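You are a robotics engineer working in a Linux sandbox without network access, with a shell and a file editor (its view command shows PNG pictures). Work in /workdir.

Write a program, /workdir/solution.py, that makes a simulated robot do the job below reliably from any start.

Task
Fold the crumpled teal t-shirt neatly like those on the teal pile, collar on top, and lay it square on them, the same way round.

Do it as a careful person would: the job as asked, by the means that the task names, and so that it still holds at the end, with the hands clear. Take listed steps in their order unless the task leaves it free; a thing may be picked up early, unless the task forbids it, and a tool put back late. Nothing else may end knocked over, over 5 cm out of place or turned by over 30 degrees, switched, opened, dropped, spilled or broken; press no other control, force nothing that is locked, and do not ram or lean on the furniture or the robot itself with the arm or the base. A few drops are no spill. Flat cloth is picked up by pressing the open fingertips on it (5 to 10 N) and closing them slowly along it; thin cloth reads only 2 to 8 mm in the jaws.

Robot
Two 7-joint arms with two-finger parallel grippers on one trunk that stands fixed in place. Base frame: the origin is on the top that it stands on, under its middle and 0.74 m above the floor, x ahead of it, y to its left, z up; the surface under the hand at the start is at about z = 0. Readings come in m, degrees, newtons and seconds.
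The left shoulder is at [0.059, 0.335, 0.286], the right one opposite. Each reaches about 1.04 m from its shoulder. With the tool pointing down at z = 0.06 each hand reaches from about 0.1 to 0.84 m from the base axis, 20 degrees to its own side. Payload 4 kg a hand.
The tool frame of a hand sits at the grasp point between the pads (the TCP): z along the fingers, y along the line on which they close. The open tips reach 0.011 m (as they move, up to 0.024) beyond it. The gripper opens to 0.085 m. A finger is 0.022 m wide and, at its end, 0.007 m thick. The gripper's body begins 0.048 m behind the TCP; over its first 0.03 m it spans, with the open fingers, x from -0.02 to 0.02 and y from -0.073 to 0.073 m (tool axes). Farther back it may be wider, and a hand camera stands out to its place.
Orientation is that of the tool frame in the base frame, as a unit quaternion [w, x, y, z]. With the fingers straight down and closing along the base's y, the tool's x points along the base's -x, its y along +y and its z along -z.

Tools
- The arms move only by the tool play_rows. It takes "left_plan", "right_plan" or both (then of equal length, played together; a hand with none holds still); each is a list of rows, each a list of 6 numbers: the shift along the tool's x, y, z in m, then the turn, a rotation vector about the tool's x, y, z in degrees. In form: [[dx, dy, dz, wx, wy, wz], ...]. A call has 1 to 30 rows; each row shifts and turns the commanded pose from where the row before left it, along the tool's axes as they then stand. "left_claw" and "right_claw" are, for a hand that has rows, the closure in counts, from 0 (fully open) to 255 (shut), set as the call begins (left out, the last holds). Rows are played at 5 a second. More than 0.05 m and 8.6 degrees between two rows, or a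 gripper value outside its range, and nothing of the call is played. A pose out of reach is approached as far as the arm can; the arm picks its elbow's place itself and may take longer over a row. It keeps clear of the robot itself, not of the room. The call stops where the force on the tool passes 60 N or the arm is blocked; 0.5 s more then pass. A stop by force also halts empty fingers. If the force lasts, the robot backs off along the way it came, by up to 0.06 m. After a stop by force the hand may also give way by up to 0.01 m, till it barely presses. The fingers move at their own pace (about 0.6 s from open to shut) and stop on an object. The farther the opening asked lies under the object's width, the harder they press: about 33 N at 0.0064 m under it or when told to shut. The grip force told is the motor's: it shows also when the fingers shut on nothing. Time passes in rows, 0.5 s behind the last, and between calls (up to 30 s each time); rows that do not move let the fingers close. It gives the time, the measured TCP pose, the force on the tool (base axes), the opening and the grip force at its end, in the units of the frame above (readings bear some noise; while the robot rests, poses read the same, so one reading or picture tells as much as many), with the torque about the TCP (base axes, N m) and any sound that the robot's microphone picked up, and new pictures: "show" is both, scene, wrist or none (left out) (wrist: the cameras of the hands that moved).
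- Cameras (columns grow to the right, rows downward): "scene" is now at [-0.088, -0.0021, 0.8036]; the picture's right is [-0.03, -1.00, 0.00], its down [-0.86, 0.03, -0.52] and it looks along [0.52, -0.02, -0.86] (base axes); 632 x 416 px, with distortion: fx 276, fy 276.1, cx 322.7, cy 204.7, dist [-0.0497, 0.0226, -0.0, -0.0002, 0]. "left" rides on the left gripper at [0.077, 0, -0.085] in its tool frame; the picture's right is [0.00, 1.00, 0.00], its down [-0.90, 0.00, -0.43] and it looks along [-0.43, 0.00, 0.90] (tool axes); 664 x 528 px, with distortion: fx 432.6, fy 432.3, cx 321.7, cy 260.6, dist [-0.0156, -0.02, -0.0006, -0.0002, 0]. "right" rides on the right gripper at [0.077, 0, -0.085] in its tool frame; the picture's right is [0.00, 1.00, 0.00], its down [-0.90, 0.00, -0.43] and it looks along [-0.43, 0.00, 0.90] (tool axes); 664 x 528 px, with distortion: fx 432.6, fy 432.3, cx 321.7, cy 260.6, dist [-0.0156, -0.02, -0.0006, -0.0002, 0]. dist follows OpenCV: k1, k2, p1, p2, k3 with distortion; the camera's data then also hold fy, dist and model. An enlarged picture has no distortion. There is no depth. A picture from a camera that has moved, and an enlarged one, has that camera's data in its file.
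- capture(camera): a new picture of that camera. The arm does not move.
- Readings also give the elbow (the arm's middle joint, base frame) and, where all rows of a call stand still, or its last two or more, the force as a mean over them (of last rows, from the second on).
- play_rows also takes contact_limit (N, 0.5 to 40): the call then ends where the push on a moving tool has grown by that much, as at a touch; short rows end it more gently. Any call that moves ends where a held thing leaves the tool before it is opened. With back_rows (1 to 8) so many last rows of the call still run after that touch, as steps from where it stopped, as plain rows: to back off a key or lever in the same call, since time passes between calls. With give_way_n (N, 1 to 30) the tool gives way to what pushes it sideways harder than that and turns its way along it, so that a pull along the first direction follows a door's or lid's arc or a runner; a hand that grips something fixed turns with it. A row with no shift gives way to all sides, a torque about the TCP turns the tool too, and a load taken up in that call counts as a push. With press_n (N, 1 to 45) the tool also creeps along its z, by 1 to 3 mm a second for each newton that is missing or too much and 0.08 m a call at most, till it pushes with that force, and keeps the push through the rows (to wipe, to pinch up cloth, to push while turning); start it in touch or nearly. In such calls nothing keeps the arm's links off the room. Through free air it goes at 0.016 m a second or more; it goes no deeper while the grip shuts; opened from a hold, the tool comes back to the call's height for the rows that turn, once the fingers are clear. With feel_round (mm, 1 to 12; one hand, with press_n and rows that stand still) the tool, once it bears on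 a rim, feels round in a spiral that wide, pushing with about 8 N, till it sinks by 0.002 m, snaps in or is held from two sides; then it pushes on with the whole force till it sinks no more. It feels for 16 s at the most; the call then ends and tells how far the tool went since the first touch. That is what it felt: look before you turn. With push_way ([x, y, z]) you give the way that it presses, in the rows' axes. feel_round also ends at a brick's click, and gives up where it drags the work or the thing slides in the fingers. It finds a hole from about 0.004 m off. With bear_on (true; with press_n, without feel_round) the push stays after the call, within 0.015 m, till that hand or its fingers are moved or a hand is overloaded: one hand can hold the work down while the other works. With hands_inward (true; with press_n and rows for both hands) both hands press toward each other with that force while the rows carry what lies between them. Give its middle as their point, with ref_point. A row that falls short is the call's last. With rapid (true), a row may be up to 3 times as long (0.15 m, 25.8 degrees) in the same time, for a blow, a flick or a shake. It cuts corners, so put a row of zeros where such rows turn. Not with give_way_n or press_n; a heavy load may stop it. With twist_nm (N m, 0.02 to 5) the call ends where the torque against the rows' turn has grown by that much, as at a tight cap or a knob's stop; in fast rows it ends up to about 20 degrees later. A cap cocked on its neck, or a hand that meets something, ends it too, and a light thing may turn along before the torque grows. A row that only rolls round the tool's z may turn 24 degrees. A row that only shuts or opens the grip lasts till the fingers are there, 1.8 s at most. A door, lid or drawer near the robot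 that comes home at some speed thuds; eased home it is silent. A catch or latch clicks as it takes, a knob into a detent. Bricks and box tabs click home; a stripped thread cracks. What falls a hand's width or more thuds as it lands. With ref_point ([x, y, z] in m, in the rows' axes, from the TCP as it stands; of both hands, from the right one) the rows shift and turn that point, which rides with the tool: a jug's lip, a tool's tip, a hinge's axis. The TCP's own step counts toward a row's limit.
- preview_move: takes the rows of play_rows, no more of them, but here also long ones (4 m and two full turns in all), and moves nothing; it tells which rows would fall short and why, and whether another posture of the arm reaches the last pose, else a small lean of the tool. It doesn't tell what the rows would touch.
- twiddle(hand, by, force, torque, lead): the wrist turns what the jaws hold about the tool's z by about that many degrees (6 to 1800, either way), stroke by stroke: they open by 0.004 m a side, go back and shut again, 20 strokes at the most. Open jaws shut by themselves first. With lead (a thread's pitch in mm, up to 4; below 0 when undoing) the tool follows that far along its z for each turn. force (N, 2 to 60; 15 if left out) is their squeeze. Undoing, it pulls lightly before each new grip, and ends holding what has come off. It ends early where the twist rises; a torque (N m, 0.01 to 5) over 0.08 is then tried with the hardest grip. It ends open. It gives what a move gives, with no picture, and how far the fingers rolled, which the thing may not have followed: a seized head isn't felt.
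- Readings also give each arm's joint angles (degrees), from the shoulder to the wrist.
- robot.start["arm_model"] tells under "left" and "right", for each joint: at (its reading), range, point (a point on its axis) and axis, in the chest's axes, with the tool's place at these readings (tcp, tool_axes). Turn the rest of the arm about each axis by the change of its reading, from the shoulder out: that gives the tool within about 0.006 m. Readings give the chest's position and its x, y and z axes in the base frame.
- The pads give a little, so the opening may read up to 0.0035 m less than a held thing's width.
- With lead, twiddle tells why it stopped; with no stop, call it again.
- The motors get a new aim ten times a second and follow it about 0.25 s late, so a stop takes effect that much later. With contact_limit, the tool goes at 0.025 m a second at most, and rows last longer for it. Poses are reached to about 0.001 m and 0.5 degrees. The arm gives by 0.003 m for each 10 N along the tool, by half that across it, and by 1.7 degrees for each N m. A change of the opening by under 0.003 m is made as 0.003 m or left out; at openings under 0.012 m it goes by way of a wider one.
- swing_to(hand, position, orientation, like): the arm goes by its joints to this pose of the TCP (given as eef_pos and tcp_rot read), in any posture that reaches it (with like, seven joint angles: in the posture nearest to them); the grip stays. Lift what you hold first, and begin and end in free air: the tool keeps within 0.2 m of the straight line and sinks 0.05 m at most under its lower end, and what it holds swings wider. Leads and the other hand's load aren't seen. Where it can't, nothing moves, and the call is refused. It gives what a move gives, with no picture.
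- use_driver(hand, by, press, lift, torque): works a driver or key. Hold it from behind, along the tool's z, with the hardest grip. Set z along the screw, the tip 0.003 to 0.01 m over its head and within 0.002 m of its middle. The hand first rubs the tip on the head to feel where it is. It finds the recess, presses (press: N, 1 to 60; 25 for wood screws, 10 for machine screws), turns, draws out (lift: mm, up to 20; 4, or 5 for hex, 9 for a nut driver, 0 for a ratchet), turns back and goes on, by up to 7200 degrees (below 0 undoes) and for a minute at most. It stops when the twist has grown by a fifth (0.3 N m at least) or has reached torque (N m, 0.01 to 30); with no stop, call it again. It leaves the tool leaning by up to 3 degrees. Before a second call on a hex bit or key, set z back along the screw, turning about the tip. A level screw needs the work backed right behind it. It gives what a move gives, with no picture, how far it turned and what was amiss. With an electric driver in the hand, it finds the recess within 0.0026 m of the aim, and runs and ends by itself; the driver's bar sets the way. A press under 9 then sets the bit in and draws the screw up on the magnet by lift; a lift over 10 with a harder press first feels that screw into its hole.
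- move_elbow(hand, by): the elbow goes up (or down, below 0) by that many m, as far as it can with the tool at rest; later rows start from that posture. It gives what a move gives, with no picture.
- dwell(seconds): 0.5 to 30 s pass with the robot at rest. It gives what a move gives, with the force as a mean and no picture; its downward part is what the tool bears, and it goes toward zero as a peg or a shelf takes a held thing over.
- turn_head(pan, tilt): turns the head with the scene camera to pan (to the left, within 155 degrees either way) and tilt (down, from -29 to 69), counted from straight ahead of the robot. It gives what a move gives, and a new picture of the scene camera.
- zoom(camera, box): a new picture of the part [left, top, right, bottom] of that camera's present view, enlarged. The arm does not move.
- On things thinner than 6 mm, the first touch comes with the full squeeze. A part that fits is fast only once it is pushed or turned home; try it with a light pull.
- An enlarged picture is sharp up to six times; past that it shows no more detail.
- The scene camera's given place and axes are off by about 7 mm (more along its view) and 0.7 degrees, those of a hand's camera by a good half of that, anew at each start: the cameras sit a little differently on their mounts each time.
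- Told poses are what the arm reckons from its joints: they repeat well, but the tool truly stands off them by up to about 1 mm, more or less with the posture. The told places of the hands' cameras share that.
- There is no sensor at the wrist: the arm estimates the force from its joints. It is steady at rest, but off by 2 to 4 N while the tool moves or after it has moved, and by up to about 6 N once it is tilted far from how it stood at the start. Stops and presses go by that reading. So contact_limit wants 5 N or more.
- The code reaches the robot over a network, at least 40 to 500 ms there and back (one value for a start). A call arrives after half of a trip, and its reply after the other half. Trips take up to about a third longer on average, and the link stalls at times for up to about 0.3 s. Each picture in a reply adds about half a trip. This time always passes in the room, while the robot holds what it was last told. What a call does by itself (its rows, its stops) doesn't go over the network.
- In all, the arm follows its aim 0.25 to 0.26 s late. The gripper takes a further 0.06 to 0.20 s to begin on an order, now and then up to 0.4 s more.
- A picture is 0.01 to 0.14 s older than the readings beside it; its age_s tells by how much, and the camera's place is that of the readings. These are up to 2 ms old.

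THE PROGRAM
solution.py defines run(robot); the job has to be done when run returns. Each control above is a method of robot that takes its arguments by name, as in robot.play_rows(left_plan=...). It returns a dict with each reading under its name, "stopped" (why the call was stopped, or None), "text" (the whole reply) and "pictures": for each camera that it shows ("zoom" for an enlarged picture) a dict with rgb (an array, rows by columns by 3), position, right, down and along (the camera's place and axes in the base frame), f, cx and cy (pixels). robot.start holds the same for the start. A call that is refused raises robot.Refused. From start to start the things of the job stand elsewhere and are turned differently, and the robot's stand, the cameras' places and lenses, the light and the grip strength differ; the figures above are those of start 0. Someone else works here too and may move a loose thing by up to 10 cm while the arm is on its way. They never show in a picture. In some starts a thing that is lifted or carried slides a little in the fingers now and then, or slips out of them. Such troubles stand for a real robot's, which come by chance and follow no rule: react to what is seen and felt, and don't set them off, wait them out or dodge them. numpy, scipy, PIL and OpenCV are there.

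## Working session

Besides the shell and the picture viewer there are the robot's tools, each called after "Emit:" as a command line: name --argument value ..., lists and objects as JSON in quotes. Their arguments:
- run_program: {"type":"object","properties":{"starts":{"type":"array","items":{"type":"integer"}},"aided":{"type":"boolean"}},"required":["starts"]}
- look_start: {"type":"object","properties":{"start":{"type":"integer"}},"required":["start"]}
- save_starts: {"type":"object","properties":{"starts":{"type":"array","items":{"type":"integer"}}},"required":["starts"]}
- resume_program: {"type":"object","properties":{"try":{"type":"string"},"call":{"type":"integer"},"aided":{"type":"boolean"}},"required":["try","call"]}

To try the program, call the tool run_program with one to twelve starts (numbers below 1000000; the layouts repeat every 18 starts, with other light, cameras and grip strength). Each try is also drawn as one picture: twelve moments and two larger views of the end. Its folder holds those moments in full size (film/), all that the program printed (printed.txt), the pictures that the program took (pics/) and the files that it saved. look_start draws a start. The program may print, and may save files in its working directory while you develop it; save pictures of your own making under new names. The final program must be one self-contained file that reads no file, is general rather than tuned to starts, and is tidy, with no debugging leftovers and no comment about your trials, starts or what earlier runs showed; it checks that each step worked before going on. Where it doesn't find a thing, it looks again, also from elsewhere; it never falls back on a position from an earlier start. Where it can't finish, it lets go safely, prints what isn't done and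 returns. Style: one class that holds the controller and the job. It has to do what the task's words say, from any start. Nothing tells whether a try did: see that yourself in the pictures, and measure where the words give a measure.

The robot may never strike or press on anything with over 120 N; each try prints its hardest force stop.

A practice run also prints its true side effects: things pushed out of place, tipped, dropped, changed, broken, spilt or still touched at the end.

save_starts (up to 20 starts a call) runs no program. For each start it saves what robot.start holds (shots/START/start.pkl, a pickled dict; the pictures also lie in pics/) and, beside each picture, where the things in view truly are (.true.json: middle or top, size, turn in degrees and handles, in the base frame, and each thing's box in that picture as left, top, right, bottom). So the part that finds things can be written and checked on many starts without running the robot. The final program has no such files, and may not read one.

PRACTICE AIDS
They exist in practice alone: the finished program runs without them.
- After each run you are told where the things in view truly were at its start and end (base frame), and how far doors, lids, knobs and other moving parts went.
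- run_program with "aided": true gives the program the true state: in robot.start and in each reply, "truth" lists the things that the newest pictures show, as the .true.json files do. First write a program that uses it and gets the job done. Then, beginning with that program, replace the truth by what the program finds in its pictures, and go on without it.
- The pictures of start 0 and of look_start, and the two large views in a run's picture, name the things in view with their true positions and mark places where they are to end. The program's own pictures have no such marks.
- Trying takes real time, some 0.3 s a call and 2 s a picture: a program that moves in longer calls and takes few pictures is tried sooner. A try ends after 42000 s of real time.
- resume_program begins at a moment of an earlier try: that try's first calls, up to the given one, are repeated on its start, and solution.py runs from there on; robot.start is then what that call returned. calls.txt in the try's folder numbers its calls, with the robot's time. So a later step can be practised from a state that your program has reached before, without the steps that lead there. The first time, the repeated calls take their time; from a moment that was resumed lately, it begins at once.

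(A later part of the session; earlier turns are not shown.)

```bash
cd /workdir/dev; ls -la . src; cat mk.sh; cat src/p0_head.py src/p1_vision.py
```

```text
.:
total 136
drwxr-xr-x 2 agent agent  4096 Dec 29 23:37 .
drwxr-xr-x 9 agent agent  4096 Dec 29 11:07 ..
-rw-r--r-- 1 agent agent   915 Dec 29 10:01 cam.py
-rw-r--r-- 1 agent agent  2961 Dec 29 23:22 devwrap.py
-rw-r--r-- 1 agent agent   534 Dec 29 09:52 e1.py
-rw-r--r-- 1 agent agent   975 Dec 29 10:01 e2.py
-rw-r--r-- 1 agent agent  2414 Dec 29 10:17 e3.py
-rw-r--r-- 1 agent agent  1749 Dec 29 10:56 e4.py
-rw-r--r-- 1 agent agent 13281 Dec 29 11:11 e5.py
-rw-r--r-- 1 agent agent  2146 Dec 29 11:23 e6.py
-rw-r--r-- 1 agent agent  1922 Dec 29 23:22 e7.py
-rw-r--r-- 1 agent agent  1117 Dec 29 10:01 kin.py
-rw-r--r-- 1 agent agent  5662 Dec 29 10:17 lib.py
-rw-r--r-- 1 agent agent  1941 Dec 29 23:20 looks.py
-rw-r--r-- 1 agent agent  1774 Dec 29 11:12 m5.py
-rwxr-xr-x 1 agent agent   213 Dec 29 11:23 mk.sh
-rw-r--r-- 1 agent agent  2882 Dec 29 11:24 mock.py
-rw-r--r-- 1 agent agent  8164 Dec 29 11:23 mock2.py
-rw-r--r-- 1 agent agent   857 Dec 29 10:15 mont.py
-rw-r--r-- 1 agent agent   171 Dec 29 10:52 pick.py
-rw-r--r-- 1 agent agent  1083 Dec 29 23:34 pk.py
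-rw-r--r-- 1 agent agent  1175 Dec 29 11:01 t_cal.py
-rw-r--r-- 1 agent agent   885 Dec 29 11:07 t_cal2.py
-rw-r--r-- 1 agent agent   562 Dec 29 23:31 t_face.py
-rw-r--r-- 1 agent agent  1574 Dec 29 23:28 t_ik.py
-rw-r--r-- 1 agent agent  1318 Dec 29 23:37 t_neck.py
-rw-r--r-- 1 agent agent   782 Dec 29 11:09 t_shape.py
-rw-r--r-- 1 agent agent   518 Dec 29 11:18 t_wood.py
-rw-r--r-- 1 agent agent   904 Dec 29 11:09 vis.py
#!/bin/bash
cd /workdir; cat src/p0_head.py src/p1_vision.py src/p2_shape.py src/p3_arm.py src/p4_class.py > solution.py; for f in "$@"; do cat dev/$f >> solution.py; done; python3 -m py_compile solution.py; datels: cannot access 'src': No such file or directory
cat: src/p0_head.py: No such file or directory
cat: src/p1_vision.py: No such file or directory
```

```bash
cd /workdir/dev; cat src/p2_shape.py src/p3_arm.py
```

```text
cat: src/p2_shape.py: No such file or directory
cat: src/p3_arm.py: No such file or directory
```

```bash
cd /workdir; ls -la . src; cat src/p0_head.py src/p1_vision.py
```

```text
.:
total 100
drwxr-xr-x  9 agent agent  4096 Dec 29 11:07 .
drwxr-xr-x 22 root  root   4096 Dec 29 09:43 ..
drwxr-xr-x  2 agent agent  4096 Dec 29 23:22 __pycache__
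drwxr-xr-x  2 agent agent  4096 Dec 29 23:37 dev
drwxr-xr-x  2 agent agent  4096 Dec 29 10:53 pics
drwxr-xr-x 36 agent agent  4096 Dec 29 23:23 runs
drwxr-xr-x 20 agent agent  4096 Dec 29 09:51 shots
-rw-r--r--  1 agent agent 61780 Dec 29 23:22 solution.py
drwxr-xr-x  2 agent agent  4096 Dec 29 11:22 src
drwxr-xr-x  3 agent agent  4096 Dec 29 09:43 start0

src:
total 72
drwxr-xr-x 2 agent agent  4096 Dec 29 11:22 .
drwxr-xr-x 9 agent agent  4096 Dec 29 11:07 ..
-rw-r--r-- 1 agent agent  2576 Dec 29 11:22 p0_head.py
-rw-r--r-- 1 agent agent  6852 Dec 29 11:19 p1_vision.py
-rw-r--r-- 1 agent agent  6052 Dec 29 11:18 p2_shape.py
-rw-r--r-- 1 agent agent 11751 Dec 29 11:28 p3_arm.py
-rw-r--r-- 1 agent agent 29666 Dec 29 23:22 p4_class.py
"""Folds a crumpled t-shirt and lays it on the pile of folded ones.

Lengths are in m and angles in degrees, all in the base frame. A hand's pose is the vector
[x, y, z, azimuth, lean_x, lean_y]: the place of the shut fingertips, the side to which the hand's
camera stands out (the fingers close across it) and the lean of the fingers from straight down.
"""
import itertools
from types import SimpleNamespace

import cv2
import numpy as np
from scipy import ndimage, optimize
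from scipy.spatial.transform import Rotation

HANDS = ('left', 'right')
SIDE = {'left': 1.0, 'right': -1.0}

# Top views: a row is a step along x and a column a step along y.
CELL = 0.0015
CORNER = np.array([-0.3, -0.96])
SHAPE = (800, 1280)

EDGE_STEP = 0.002

# The robot
TIP = 0.024                     # shut fingertips beyond the TCP
FULL_OPENING = 0.0855
UPPER_ARM, FOREARM, HAND = 0.4208, 0.3143, 0.3335
SHOULDER = {hand: np.array([0.06, 0.33 * SIDE[hand], 0.2858]) for hand in HANDS}
ROW_TURN = 8.0

# Balls (x, y, z, radius) that enclose a hand, in its tool axes from the fingertips, and the fixed parts.
HAND_BALLS = np.array([[0, 0, -0.022, 0.02], [0, 0.032, -0.07, 0.03], [0, -0.032, -0.07, 0.03],
                       [0, 0, -0.115, 0.044], [0, 0, -0.17, 0.047], [0, 0, -0.25, 0.047], [0, 0, -HAND, 0.052],
                       [0.086, 0, -0.115, 0.034], [0.056, 0.028, -0.185, 0.026], [0.056, -0.028, -0.185, 0.026]])
TRUNK_BALLS = np.array([[0.06, y, z, radius] for y in (0.33, -0.33)
                        for z, radius in ((0.03, 0.05), (0.09, 0.05), (0.15, 0.05), (0.22, 0.055), (0.286, 0.065))]
                       + [[0, 0, 0.04, 0.048], [0.03, 0, 0.115, 0.036], [-0.09, 0, 0.8, 0.08]]
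                       + [[-0.02 - 0.08 * z, 0, z, 0.042] for z in np.arange(0.14, 0.75, 0.08)])

COMFORT = 0.025                 # the margin below which a pose begins to cost

# How readily a pose gives way: degrees of azimuth, of lean toward the camera's side and of lean across it.
RIGID = 0.01
PINCHING = (18.0, 18.0, 2.0)
CARRYING = (35.0, 30.0, 30.0)
LANDING = (25.0, 20.0, 20.0)
GRABBING = (45.0, 18.0, 2.0)
DANGLING = (90.0, 40.0, 40.0)
FOLDING = [PINCHING] + [LANDING] * 6 + [CARRYING] * 2
PARK = {hand: np.array([0.37, 0.35 * SIDE[hand], 0.33, 0, 0, 0]) for hand in HANDS}

# The t-shirt, spread out
SHIRT_LENGTH = 0.435
HEM_WIDTH = 0.31
SLEEVE_TIP = np.array([0.315, 0.25])    # from the hem toward the collar, and from the middle to the side
LAYER = 0.0009
LINE_DEPTH, SPREAD_DEPTH, HEM_DEPTH = 0.44, 0.31, 0.415     # how far it hangs from one tip, two tips and its hem

# ---------------------------------------------------------------- plane geometry

def unit(vector):
    vector = np.asarray(vector, float)
    return vector / np.maximum(np.linalg.norm(vector, axis=-1, keepdims=True), 1e-9)


def heading(angle):
    """The level unit vector at this angle."""
    return np.stack([np.cos(np.radians(angle)), np.sin(np.radians(angle))], -1)


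def bearing(vector):
    vector = np.asarray(vector, float)
    return np.degrees(np.arctan2(vector[..., 1], vector[..., 0]))


def left_of(vector):
    vector = np.asarray(vector, float)
    return np.stack([-vector[..., 1], vector[..., 0]], -1)


def wrapped(angle):
    return (angle + 180.0) % 360.0 - 180.0


def distance(a, b):
    return np.linalg.norm(np.asarray(a, float) - b, axis=-1)


# ---------------------------------------------------------------- cameras

def camera_axes(picture):
    return np.stack([picture['right'], picture['down'], picture['along']], 1)


def remounted(picture, error):
    """The picture with its camera shifted and turned by error, in the camera's own axes."""
    axes = camera_axes(picture)
    right, down, along = (axes @ Rotation.from_rotvec(error[3:]).as_matrix()).T
    return {**picture, 'position': picture['position'] + axes @ error[:3], 'right': right, 'down': down, 'along': along}


def project(picture, points):
    """The pixels (column, row) that show these points; far outside the picture where none does."""
    local = (np.asarray(points, float) - picture['position']) @ camera_axes(picture)
    x, y = np.moveaxis(local[..., :2] / np.maximum(local[..., 2:], 1e-3), -1, 0)
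    k1, k2, p1, p2, k3 = picture.get('dist', np.zeros(5))
    r2 = np.minimum(x * x + y * y, 2.5)
    gain = 1 + r2 * (k1 + r2 * (k2 + r2 * k3))
    column = picture['cx'] + picture['f'] * (x * gain + 2 * p1 * x * y + p2 * (r2 + 2 * x * x))
    row = picture['cy'] + picture.get('fy', picture['f']) * (y * gain + 2 * p2 * x * y + p1 * (r2 + 2 * y * y))
    return np.where((r2 < 2.5)[..., None], np.stack([column, row], -1), -1e4)


def at_height(points, z):
    points = np.asarray(points, float)
    return np.concatenate([points, np.full(points.shape[:-1] + (1,), z)], -1)


def cell_points(cells):
    return CORNER + CELL * np.asarray(cells, float)


def point_cells(points):
    return np.clip(np.rint((np.asarray(points) - CORNER) / CELL).astype(int), 0, np.array(SHAPE) - 1)


def sample(raster, points):
    cells = point_cells(points)
    return raster[cells[..., 0], cells[..., 1]]


def top_view(picture, z=0.0):
    """The picture as if everything in it lay at height z and were seen from above; black where unseen."""
    coarse = np.stack(np.meshgrid(np.arange(1.5, SHAPE[0], 4), np.arange(1.5, SHAPE[1], 4), indexing='ij'), -1)
    pixels = project(picture, at_height(cell_points(coarse), z)).astype(np.float32)
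    return cv2.remap(picture['rgb'], cv2.resize(pixels, SHAPE[::-1]), None, cv2.INTER_LINEAR)


def disc(radius):
    size = 2 * int(round(radius / CELL)) + 1
    return cv2.getStructuringElement(cv2.MORPH_ELLIPSE, (size, size))


def morph(mask, operation, radius):
    return cv2.morphologyEx(mask.astype(np.uint8), operation, disc(radius)) > 0


def hues(image):
    """The logarithms of red over green and of green over blue, and the brightness."""
    smooth = cv2.GaussianBlur(image.astype(np.float32), (0, 0), 0.8) + 3
    red, green, blue = np.moveaxis(smooth, -1, 0)
    return np.log(red / green), np.log(green / blue), green


def wood_mask(image):
    """Where a top view shows the bare table: the prevailing warm colour, paler in glare and deeper in shade."""
    red, yellow, bright = hues(image)
    warm = (red > 0.02) & (red < 0.33) & (yellow > 0.13) & (yellow > red) & (bright > 50)
    if warm.sum() < 1000:
        return warm
    deeper = yellow - np.median(yellow[warm])
    redder = red - np.median(red[warm]) - 0.45 * deeper
    like = (abs(redder) < 0.06) & (deeper > -0.17) & (deeper < 0.35) & (bright > 35)
    return morph(morph(like, cv2.MORPH_CLOSE, 0.003), cv2.MORPH_OPEN, 0.012)


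def wood_grain(picture):
    """The fine pattern of the table in a top view, and where there is any."""
    image = top_view(picture)
    wood = morph(wood_mask(image), cv2.MORPH_ERODE, 0.01)
    shade = np.log(image[..., 1:].sum(-1, dtype=np.float32) + 4)
    return (cv2.GaussianBlur(shade, (0, 0), 1.2) - cv2.GaussianBlur(shade, (0, 0), 5)) * wood, wood


def grain_matches(first, second, half=28, reach=30):
    """Pairs of table points at which two results of wood_grain show the same patch."""
    pairs, margin = [], half + reach
    for row, column in itertools.product(range(margin, SHAPE[0] - margin, 36), range(margin, SHAPE[1] - margin, 36)):
        patch = np.s_[row - half:row + half + 1, column - half:column + half + 1]
        if second[1][patch].mean() < 0.95 or first[1][patch].mean() < 0.8:
            continue
        window = first[0][row - margin:row + margin + 1, column - margin:column + margin + 1]
        score = cv2.matchTemplate(window, second[0][patch], cv2.TM_CCOEFF_NORMED)
        i, j = np.unravel_index(score.argmax(), score.shape)
        if score[i, j] < 0.6 or min(i, j) == 0 or max(i, j) == 2 * reach:
            continue
        fine = [0.5 * (a - c) / min(a - 2 * b + c, -1e-6) for a, b, c in (score[i - 1:i + 2, j], score[i, j - 1:j + 2])]
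        pairs.append([[row + i - reach + fine[0], column + j - reach + fine[1]], [row, column]])
    return cell_points(np.reshape(pairs, (-1, 2, 2)))


def mount_errors(views):
    """How each camera sits on its mount, from the table's grain in (camera name, picture) views."""
    names = ['scene', *HANDS]
    grains = [wood_grain(picture) for _, picture in views]
    links = []
    for a, b in itertools.combinations(range(len(views)), 2):
        pairs = grain_matches(grains[a], grains[b]) if views[b][0] != 'scene' else []
        if len(pairs) >= 4:
            links.append([(*views[k], at_height(pairs[:, end], 0.0)) for end, k in enumerate((a, b))])
    spread = np.array([[0.006] * 3 + [0.01] * 3] + 2 * [[0.004] * 3 + [0.006] * 3])

    def landing(name, picture, points, errors):
        true = remounted(picture, errors[names.index(name)])
        rays = (points - picture['position']) @ camera_axes(picture) @ camera_axes(true).T
        return (true['position'] - rays * true['position'][2] / rays[:, 2:])[:, :2]

    def misfit(scaled):
        errors = scaled.reshape(3, 6) * spread
        return np.concatenate([0.5 * scaled] + [(landing(*a, errors) - landing(*b, errors)).ravel() / 0.0015 for a, b in links])

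    rough = optimize.least_squares(misfit, np.zeros(18), loss='soft_l1').x
    fit = optimize.least_squares(misfit, rough, loss='cauchy')
    agreeing = int((abs(fit.fun[18:]).reshape(-1, 2).max(1) < 1.5).sum())
    return dict(zip(names, fit.x.reshape(3, 6) * spread)), agreeing
```

```bash
cd /workdir; cat src/p2_shape.py src/p3_arm.py
```

```text
# ---------------------------------------------------------------- cloth in a top view

def print_mask(image):
    """The red of the print on a shirt's front."""
    red, _, bright = hues(image)
    return (red > 0.72) & (image[..., 0] > 110) & (bright > 15)


def cloth_patches(image, least=0.008):
    """Masks of the teal things in a top view that cover at least that area, the largest first."""
    red, yellow, bright = hues(image)
    teal = morph((red < -0.14) & (yellow > -0.17) & (yellow < 0.3) & (bright > 12), cv2.MORPH_OPEN, 0.0015)
    cloth = teal | (morph(print_mask(image), cv2.MORPH_DILATE, 0.004) & morph(teal, cv2.MORPH_CLOSE, 0.025))
    labels, count = ndimage.label(morph(cloth, cv2.MORPH_CLOSE, 0.003))
    areas = np.bincount(labels.ravel(), minlength=count + 1)[1:] * CELL ** 2
    return [ndimage.binary_fill_holes(labels == k + 1) for k in np.argsort(-areas) if areas[k] > least]


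def outline(mask):
    """The edge of a mask as evenly spaced points, counterclockwise."""
    contour = max(cv2.findContours(mask.astype(np.uint8), cv2.RETR_EXTERNAL, cv2.CHAIN_APPROX_NONE)[0], key=len)
    points = ndimage.gaussian_filter1d(cell_points(contour[:, 0, ::-1]), 1.5, axis=0, mode='wrap')
    if (left_of(points) * np.roll(points, -1, 0)).sum() < 0:
        points = points[::-1]
    closed = np.vstack([points, points[:1]])
    along = np.r_[0, np.cumsum(distance(closed[1:], closed[:-1]))]
    even = np.arange(0, along[-1], EDGE_STEP)
    return np.stack([np.interp(even, along, closed[:, k]) for k in (0, 1)], 1)


def shape_of(mask, image):
    cells = np.argwhere(mask)
    marks = cell_points(np.argwhere(print_mask(image) & mask))
    return SimpleNamespace(mask=mask, image=image, edge=outline(mask), centre=cell_points(cells.mean(0)),
                           area=len(cells) * CELL ** 2, marks=marks, printed=len(marks) * CELL ** 2)


def corners(edge, scale=0.03, least=42.0):
    """The outward corners of an outline, in order: index, point, turn and the way into the cloth."""
    span = int(scale / EDGE_STEP)
    behind, ahead = unit(edge - np.roll(edge, span, 0)), unit(np.roll(edge, -span, 0) - edge)
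    turn = wrapped(bearing(ahead) - bearing(behind))
    peaks = (turn >= ndimage.maximum_filter1d(turn, 2 * span - 1, mode='wrap')) & (turn > least)
    return [SimpleNamespace(index=k, point=edge[k], turn=turn[k], inward=unit(ahead[k] - behind[k]))
            for k in np.flatnonzero(peaks)]


def square_ends(edge, widths, side, bow):
    """Straight stretches of an outline between two roughly right-angled corners, the truest first.

    Their width lies within widths, they bow by bow at most, and the edges next to them are followed for side.
    """
    found, ends = corners(edge), []
    for first, second in itertools.permutations(found, 2):
        width = distance(first.point, second.point)
        steps = (second.index - first.index) % len(edge)
        if not widths[0] < width < widths[1] or steps * EDGE_STEP > 1.25 * width:
            continue
        across = unit(second.point - first.point)
        inward = left_of(across)
        sag = abs((edge[(first.index + np.arange(steps)) % len(edge)] - first.point) @ inward).max()
        run = int(side / EDGE_STEP)
        sides = [edge[(first.index - run) % len(edge)] - first.point, edge[(second.index + run) % len(edge)] - second.point]
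        skew = max(abs(wrapped(bearing(way) - bearing(inward))) for way in sides)
        if sag < bow and skew < 35 and min(np.linalg.norm(sides, axis=1)) > 0.85 * side:
            flaw = sag / bow + skew / 35 + 2 * abs(width - np.mean(widths)) / np.ptp(widths)
            ends.append(SimpleNamespace(points=np.array([first.point, second.point]), middle=(first.point + second.point) / 2,
                                        across=across, inward=inward, width=width, flaw=flaw))
    return sorted(ends, key=lambda end: end.flaw)


def squared_up(shape, angle):
    """A frame for a shape whose long sides run at roughly this angle.

    Its origin is the middle of the near end (the hem or the fold); edge is the outline in that frame.
    """
    ways = bearing(np.roll(shape.edge, -10, 0) - np.roll(shape.edge, 10, 0))
    for spread in (30, 12, 8):
        off = wrapped(2 * (ways - angle)) / 2
        sides = [off[(abs(off) < spread) & (np.sign(heading(ways) @ heading(angle)) == sign)] for sign in (1, -1)]
        angle += np.mean([np.median(side) for side in sides if len(side) > 10] or [0])
    axes = np.array([heading(angle), left_of(heading(angle))])
    edge = shape.edge @ axes.T
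    near = np.percentile(edge[:, 0], 8)
    band = edge[(edge[:, 0] > near + 0.04) & (edge[:, 0] < near + 0.14), 1]
    sides = [np.median(band[sign * (band - band.mean()) > 0]) for sign in (1, -1)]
    middle, width = np.mean(sides), sides[0] - sides[1]
    near = np.median(edge[(abs(edge[:, 1] - middle) < 0.4 * width) & (edge[:, 0] < near + 0.06), 0])
    edge = edge - [near, middle]
    return SimpleNamespace(origin=np.array([near, middle]) @ axes, angle=angle, edge=edge, width=width,
                           length=edge[:, 0].max(), shape=shape)


def box_round(edge):
    """The centre, length, width and lengthwise angle of the smallest rectangle round an outline."""
    points = cv2.boxPoints(cv2.minAreaRect(edge.astype(np.float32))).astype(float)
    short, long = sorted([points[1] - points[0], points[2] - points[1]], key=np.linalg.norm)
    return points.mean(0), np.linalg.norm(long), np.linalg.norm(short), bearing(long)


def crossing(rays):
    """The point that lies closest to these (origin, point) rays."""
    across = [np.eye(3) - np.outer(unit(point - origin), unit(point - origin)) for origin, point in rays]
    return np.linalg.lstsq(np.vstack(across), np.concatenate([m @ ray[0] for m, ray in zip(across, rays)]), rcond=None)[0]


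def filled(points):
    """A mask of the convex area round these points."""
    mask = np.zeros(SHAPE, np.uint8)
    cv2.fillConvexPoly(mask, cv2.convexHull(point_cells(points)[:, ::-1].astype(np.int32)), 1)
    return mask > 0


# ---------------------------------------------------------------- arms

def tool_axes(poses):
    """The tool's x, y and z axes, as columns, for any number of poses."""
    poses = np.asarray(poses, float)
    flat = poses.reshape(-1, 6)
    turn = Rotation.from_rotvec(np.radians(flat[:, 3:4] - 180) * [0, 0, 1])
    lean = Rotation.from_rotvec(at_height(-left_of(np.radians(flat[:, 4:])), 0.0))
    return ((lean * turn).as_matrix() * [-1, 1, -1]).reshape(poses.shape[:-1] + (3, 3))


def read_pose(reply, hand, near):
    """The measured pose of a hand, with the azimuth that is closest to near."""
    axes = Rotation.from_quat(np.roll(reply[f'{hand}_tcp_rot'], -1)).as_matrix()
    lean = np.degrees(np.arccos(np.clip(-axes[2, 2], -1, 1))) * unit(axes[:2, 2])
    level = tool_axes([0, 0, 0, 0, *lean])
    azimuth = np.degrees(np.arctan2(-axes[:, 0] @ level[:, 1], axes[:, 0] @ level[:, 0]))
    return np.r_[reply[f'{hand}_eef_pos'] + TIP * axes[:, 2], near + wrapped(azimuth - near), lean]


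def rows_between(poses):
    """The rows of play_rows that lead through these poses."""
    axes = tool_axes(poses)
    tcp = np.asarray(poses)[:, :3] - TIP * axes[..., 2]
    shifts = np.einsum('nij,ni->nj', axes[:-1], np.diff(tcp, axis=0))
    turns = Rotation.from_matrix(np.einsum('nij,nik->njk', axes[:-1], axes[1:])).as_rotvec(degrees=True)
    return np.hstack([shifts, turns]).tolist()


def gap(first, second):
    """The least free distance between two sets of balls."""
    (a, a_radii), (b, b_radii) = first, second
    squares = (a * a).sum(-1)[..., :, None] + (b * b).sum(-1)[..., None, :] - 2 * a @ np.swapaxes(b, -1, -2)
    return (np.sqrt(np.maximum(squares, 0)) - a_radii[:, None] - b_radii).min((-1, -2))


def posture(hand, poses):
    """The balls round an arm at these poses, and its margins (m) to its limits, the trunk and the table."""
    poses = np.asarray(poses, float)
    axes, shoulder = tool_axes(poses), SHOULDER[hand]
    wrist = poses[..., :3] - HAND * axes[..., 2]
    reach, way = distance(wrist, shoulder), unit(wrist - shoulder)
    span = np.clip(reach, 0.15, 0.73)[..., None]
    foot = (UPPER_ARM ** 2 - FOREARM ** 2 + span ** 2) / (2 * span)
    elbow = shoulder + foot * way + np.sqrt(UPPER_ARM ** 2 - foot ** 2) * unit([0, 0, 1] - way * way[..., 2:])
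    bend = np.degrees(np.arccos(np.clip((unit(wrist - elbow) * axes[..., 2]).sum(-1), -1, 1)))
    links = [wrist + share * (elbow - wrist) for share in (0.25, 0.5, 0.75, 1.0)]
    links += [elbow + share * (shoulder - elbow) for share in (0.25, 0.5, 0.75)]
    centres = np.concatenate([poses[..., None, :3] + HAND_BALLS[:, :3] @ np.swapaxes(axes, -1, -2), np.stack(links, -2)], -2)
    radii = np.r_[HAND_BALLS[:, 3], 0.05, 0.05, 0.055, 0.065, 0.055, 0.055, 0.055]
    margins = [0.722 - reach, reach - 0.245, 0.002 * (114 - bend), 0.002 * (170 - abs(poses[..., 3] - bearing(way))),
               gap((centres[..., :-3, :], radii[:-3]), (TRUNK_BALLS[:, :3], TRUNK_BALLS[:, 3])),
               (centres[..., 3:, 2] - radii[3:]).min(-1), 0.5 * (elbow[..., 0] + 0.18), 0.5 * (0.64 - abs(elbow[..., 1]))]
    return (centres, radii), np.stack(margins, -1)


def uncrossed(poses):
    """How far one of the hands keeps to its own side of the line along the other's arm."""
    return np.max([-SIDE[hand] * (left_of(unit(poses[hand][..., :2] - SHOULDER[hand][:2]))
                                  * (poses[other][..., :2] - SHOULDER[hand][:2])).sum(-1) for hand, other in (HANDS, HANDS[::-1])], 0)


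def hardship(margins):
    return 4 * (np.maximum(1 - margins / COMFORT, 0) ** 2).sum(-1)


def eased(wanted, give):
    """Turns and leans the wanted poses of both hands as far as reach and clearance ask for.

    wanted and give hold an array for each hand. give tells, for each pose, the degrees of azimuth, of lean toward
    the camera's side and of lean across it that cost one point. Returns the poses, their cost and their least margin.
    """
    def varied(hand, change):
        azimuth = wanted[hand][..., 3:4] + change[..., :1]
        side = heading(azimuth[..., 0])
        lean = wanted[hand][..., 4:] + change[..., 1:2] * side + change[..., 2:] * left_of(side)
        return np.concatenate([np.broadcast_to(wanted[hand][..., :3], change.shape), azimuth, lean], -1)

    changes = {hand: np.zeros(give[hand].shape) for hand in HANDS}
    poses = dict(wanted)
    steps = np.vstack([np.zeros(3), np.eye(3), -np.eye(3)]).reshape((7,) + (1,) * (give['left'].ndim - 1) + (3,))
    for size in (12, 12, 12, 8, 6, 3, 3):
        for hand, other in (HANDS, HANDS[::-1]):
            tried = changes[hand] + size * steps
            balls, margins = posture(hand, varied(hand, tried))
            apart = gap(balls, posture(other, poses[other])[0])[..., None]
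            cost = hardship(margins) + hardship(apart) + ((tried / give[hand]) ** 2).sum(-1)
            changes[hand] = np.take_along_axis(tried, cost.argmin(0)[None, ..., None], 0)[0]
            poses[hand] = varied(hand, changes[hand])
    (left, left_margins), (right, right_margins) = (posture(hand, poses[hand]) for hand in HANDS)
    margins = np.concatenate([left_margins, right_margins, np.stack([gap(left, right), uncrossed(poses) - 0.03], -1)], -1)
    cost = hardship(margins) + sum(((changes[hand] / give[hand]) ** 2).sum(-1) for hand in HANDS)
    return poses, cost, margins.min(-1)


def plans(choices, give, resting, regrip=False, least=-0.004):
    """Feasible plans for these choices, the easiest first.

    A choice is (tracks by hand, extra cost); a hand without a track stays at its resting pose.
    With regrip a hand may take its track with the camera on either side.
    """
    options = []
    for number, (tracks, extra) in enumerate(choices):
        sides = []
        for hand, track in tracks.items():
            twist = track[:, 3] - bearing(track[:, :2] - SHOULDER[hand][:2])
            turns = sorted(np.arange(-720, 721, 180), key=lambda turn: abs(twist + turn).max())[:2] if regrip else [0]
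            sides.append([track + [0, 0, 0, turn, 0, 0] for turn in turns])
        options += [(number, dict(zip(tracks, picked)), extra) for picked in itertools.product(*sides)]
    give = np.asarray(give, float)
    wanted = {hand: np.array([tracks.get(hand, np.tile(resting[hand], (len(give), 1))) for _, tracks, _ in options]) for hand in HANDS}
    gives = {hand: np.array([give if hand in tracks else np.full_like(give, RIGID) for _, tracks, _ in options]) for hand in HANDS}
    poses, cost, margin = eased(wanted, gives)
    found = []
    for k, (number, tracks, extra) in enumerate(options):
        turning = sum(abs(poses[hand][k, 0, 3] - resting[hand][3]) + abs(poses[hand][k, -1, 3]) for hand in tracks)
        if margin[k].min() > least:
            found.append(SimpleNamespace(tracks={hand: poses[hand][k] for hand in tracks}, choice=number,
                                         cost=cost[k].mean() + 0.3 * cost[k].max() + extra + turning / 900))
    return sorted(found, key=lambda plan: plan.cost)


def awkwardness(hand, poses):
    """A quick guess at how hard it is for a hand to bring its fingertips to these places."""
    points, z = poses[..., :2], poses[..., 2]
    radius = distance(points, SHOULDER[hand][:2])
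    excess = [(0.3 - 0.4 * z - radius) / 0.06, (radius - 0.7 + 0.1 * z) / 0.05, (0.14 - distance(points, [0.01, 0])) / 0.03,
              (0.17 - distance(points, SHOULDER[hand][:2] * [1, -1])) / 0.03, (0.05 - points[..., 0]) / 0.05]
    return (np.maximum(excess, 0) ** 2).sum(0)


# ---------------------------------------------------------------- tracks
# A track is the row of poses that one hand goes through. Most are laid out in a frame of the cloth, whose first
# axis runs from the held edge toward the cloth that trails it (from hem to collar), and then placed on the table.

def spot(points, origin, angle):
    """Points of a frame at this origin and angle, in the base frame."""
    points = np.asarray(points, float)
    return origin + points[..., :1] * heading(angle) + points[..., 1:] * left_of(heading(angle))


def placed(tracks, origin, angle):
    """Tracks of a frame at this origin and angle, in the base frame."""
    tracks = np.asarray(tracks, float)
    return np.concatenate([spot(tracks[..., :2], origin, angle), tracks[..., 2:4] + [0, angle], spot(tracks[..., 4:], 0, angle)], -1)


def either_way(tracks):
    """The ways to give one or two tracks to the hands."""
    return [dict(zip(hands, tracks)) for hands in itertools.permutations(HANDS, len(tracks))]


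def in_rows(start, ways, step):
    """The poses, one a row, that lead each hand from its start through its poses in ways."""
    legs = np.array([[start[hand], *way] for hand, way in ways.items()], float)
    rows = [legs[:, :0]]
    for begin, end in zip(legs.swapaxes(0, 1)[:-1], legs.swapaxes(0, 1)[1:]):
        lean = distance(end[:, 4:], begin[:, 4:])
        shift = distance(end[:, :3], begin[:, :3]) + TIP * np.radians(lean)
        turn = np.hypot(abs(end - begin)[:, 3] + 0.4 * lean, lean)
        count = int(np.ceil(max(shift.max() / step, turn.max() / ROW_TURN, 1) - 1e-6))
        rows.append(np.linspace(begin, end, count + 1, axis=1)[:, 1:])
    return dict(zip(ways, np.concatenate(rows, 1)))


def withdrawn(track):
    """The track with two more poses, which take the opened fingers out of the cloth and above it."""
    back = np.array(track[-1], float)
    back[:3] += [0, 0, 0.005] - 0.035 * tool_axes(back)[:, 2]
    return np.vstack([track, back, back * [1, 1, 1, 1, 0.4, 0.4] + [0, 0, 0.07, 0, 0, 0]])


def lay_track(depth, offset, lean):
    """Lays hanging cloth down by drawing it over the table, to the frame's origin."""
    way = [(depth + 0.02, depth + 0.035, 0), (depth, depth, 0), (depth - 0.12, depth - 0.08, 0),
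           (depth / 2 - 0.03, depth / 2, 0.3), (0.06, 0.08, 0.8), (0, 0.012, 1)]
    return withdrawn([[along, offset, z, 0, share * lean, 0] for along, z, share in way])


def fold_track(start, end, closing, lean, rise, low):
    """Carries the cloth at start over the fold line that lies halfway to end."""
    start, end = np.asarray(start, float), np.asarray(end, float)
    back, height = unit(start - end), rise * distance(start, end) / 2
    way = [(0, 0, 0), (0.05, 0.2, 0), (0.25, 0.72, 0.1), (0.5, 1, 0.4), (0.75, 0.7, 0.8), (0.95, 0.2, 1), (1, 0, 1)]
    return withdrawn([[*(start + share * (end - start)), low + up * height, closing + 90, *(leaning * lean * back)]
                      for share, up, leaning in way])


def swing_tracks(start, end, heights):
    """Tracks that carry the line between the hands from the poses start to the places end, turning them with it."""
    lines = [poses['left'][:2] - poses['right'][:2] for poses in (start, end)]
    middles = [(poses['left'][:2] + poses['right'][:2]) / 2 for poses in (start, end)]
    turn, share = wrapped(bearing(lines[1]) - bearing(lines[0])), np.linspace(0, 1, len(heights))[:, None]
    spans = np.linalg.norm(lines, axis=1)
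    line = heading(bearing(lines[0]) + turn * share[:, 0]) * (spans[0] + share * (spans[1] - spans[0]))
    middle = middles[0] + share * (middles[1] - middles[0])
    return {hand: np.hstack([middle + SIDE[hand] * line / 2, np.c_[heights], start[hand][3] + turn * share, 0 * line])
            for hand in HANDS}


def orbit(hand, start, end, count):
    """Poses from start to end, both left out, that go round the hand's shoulder."""
    ends = np.array([start, end], float)
    arms = ends[:, :2] - SHOULDER[hand][:2]
    ends[:, 0], ends[:, 1] = np.linalg.norm(arms, axis=1), bearing(arms)
    poses = np.linspace(*ends, count + 2)[1:-1]
    poses[:, :2] = SHOULDER[hand][:2] + np.maximum(poses[:, :1], 0.24) * heading(poses[:, 1])
    return poses
```

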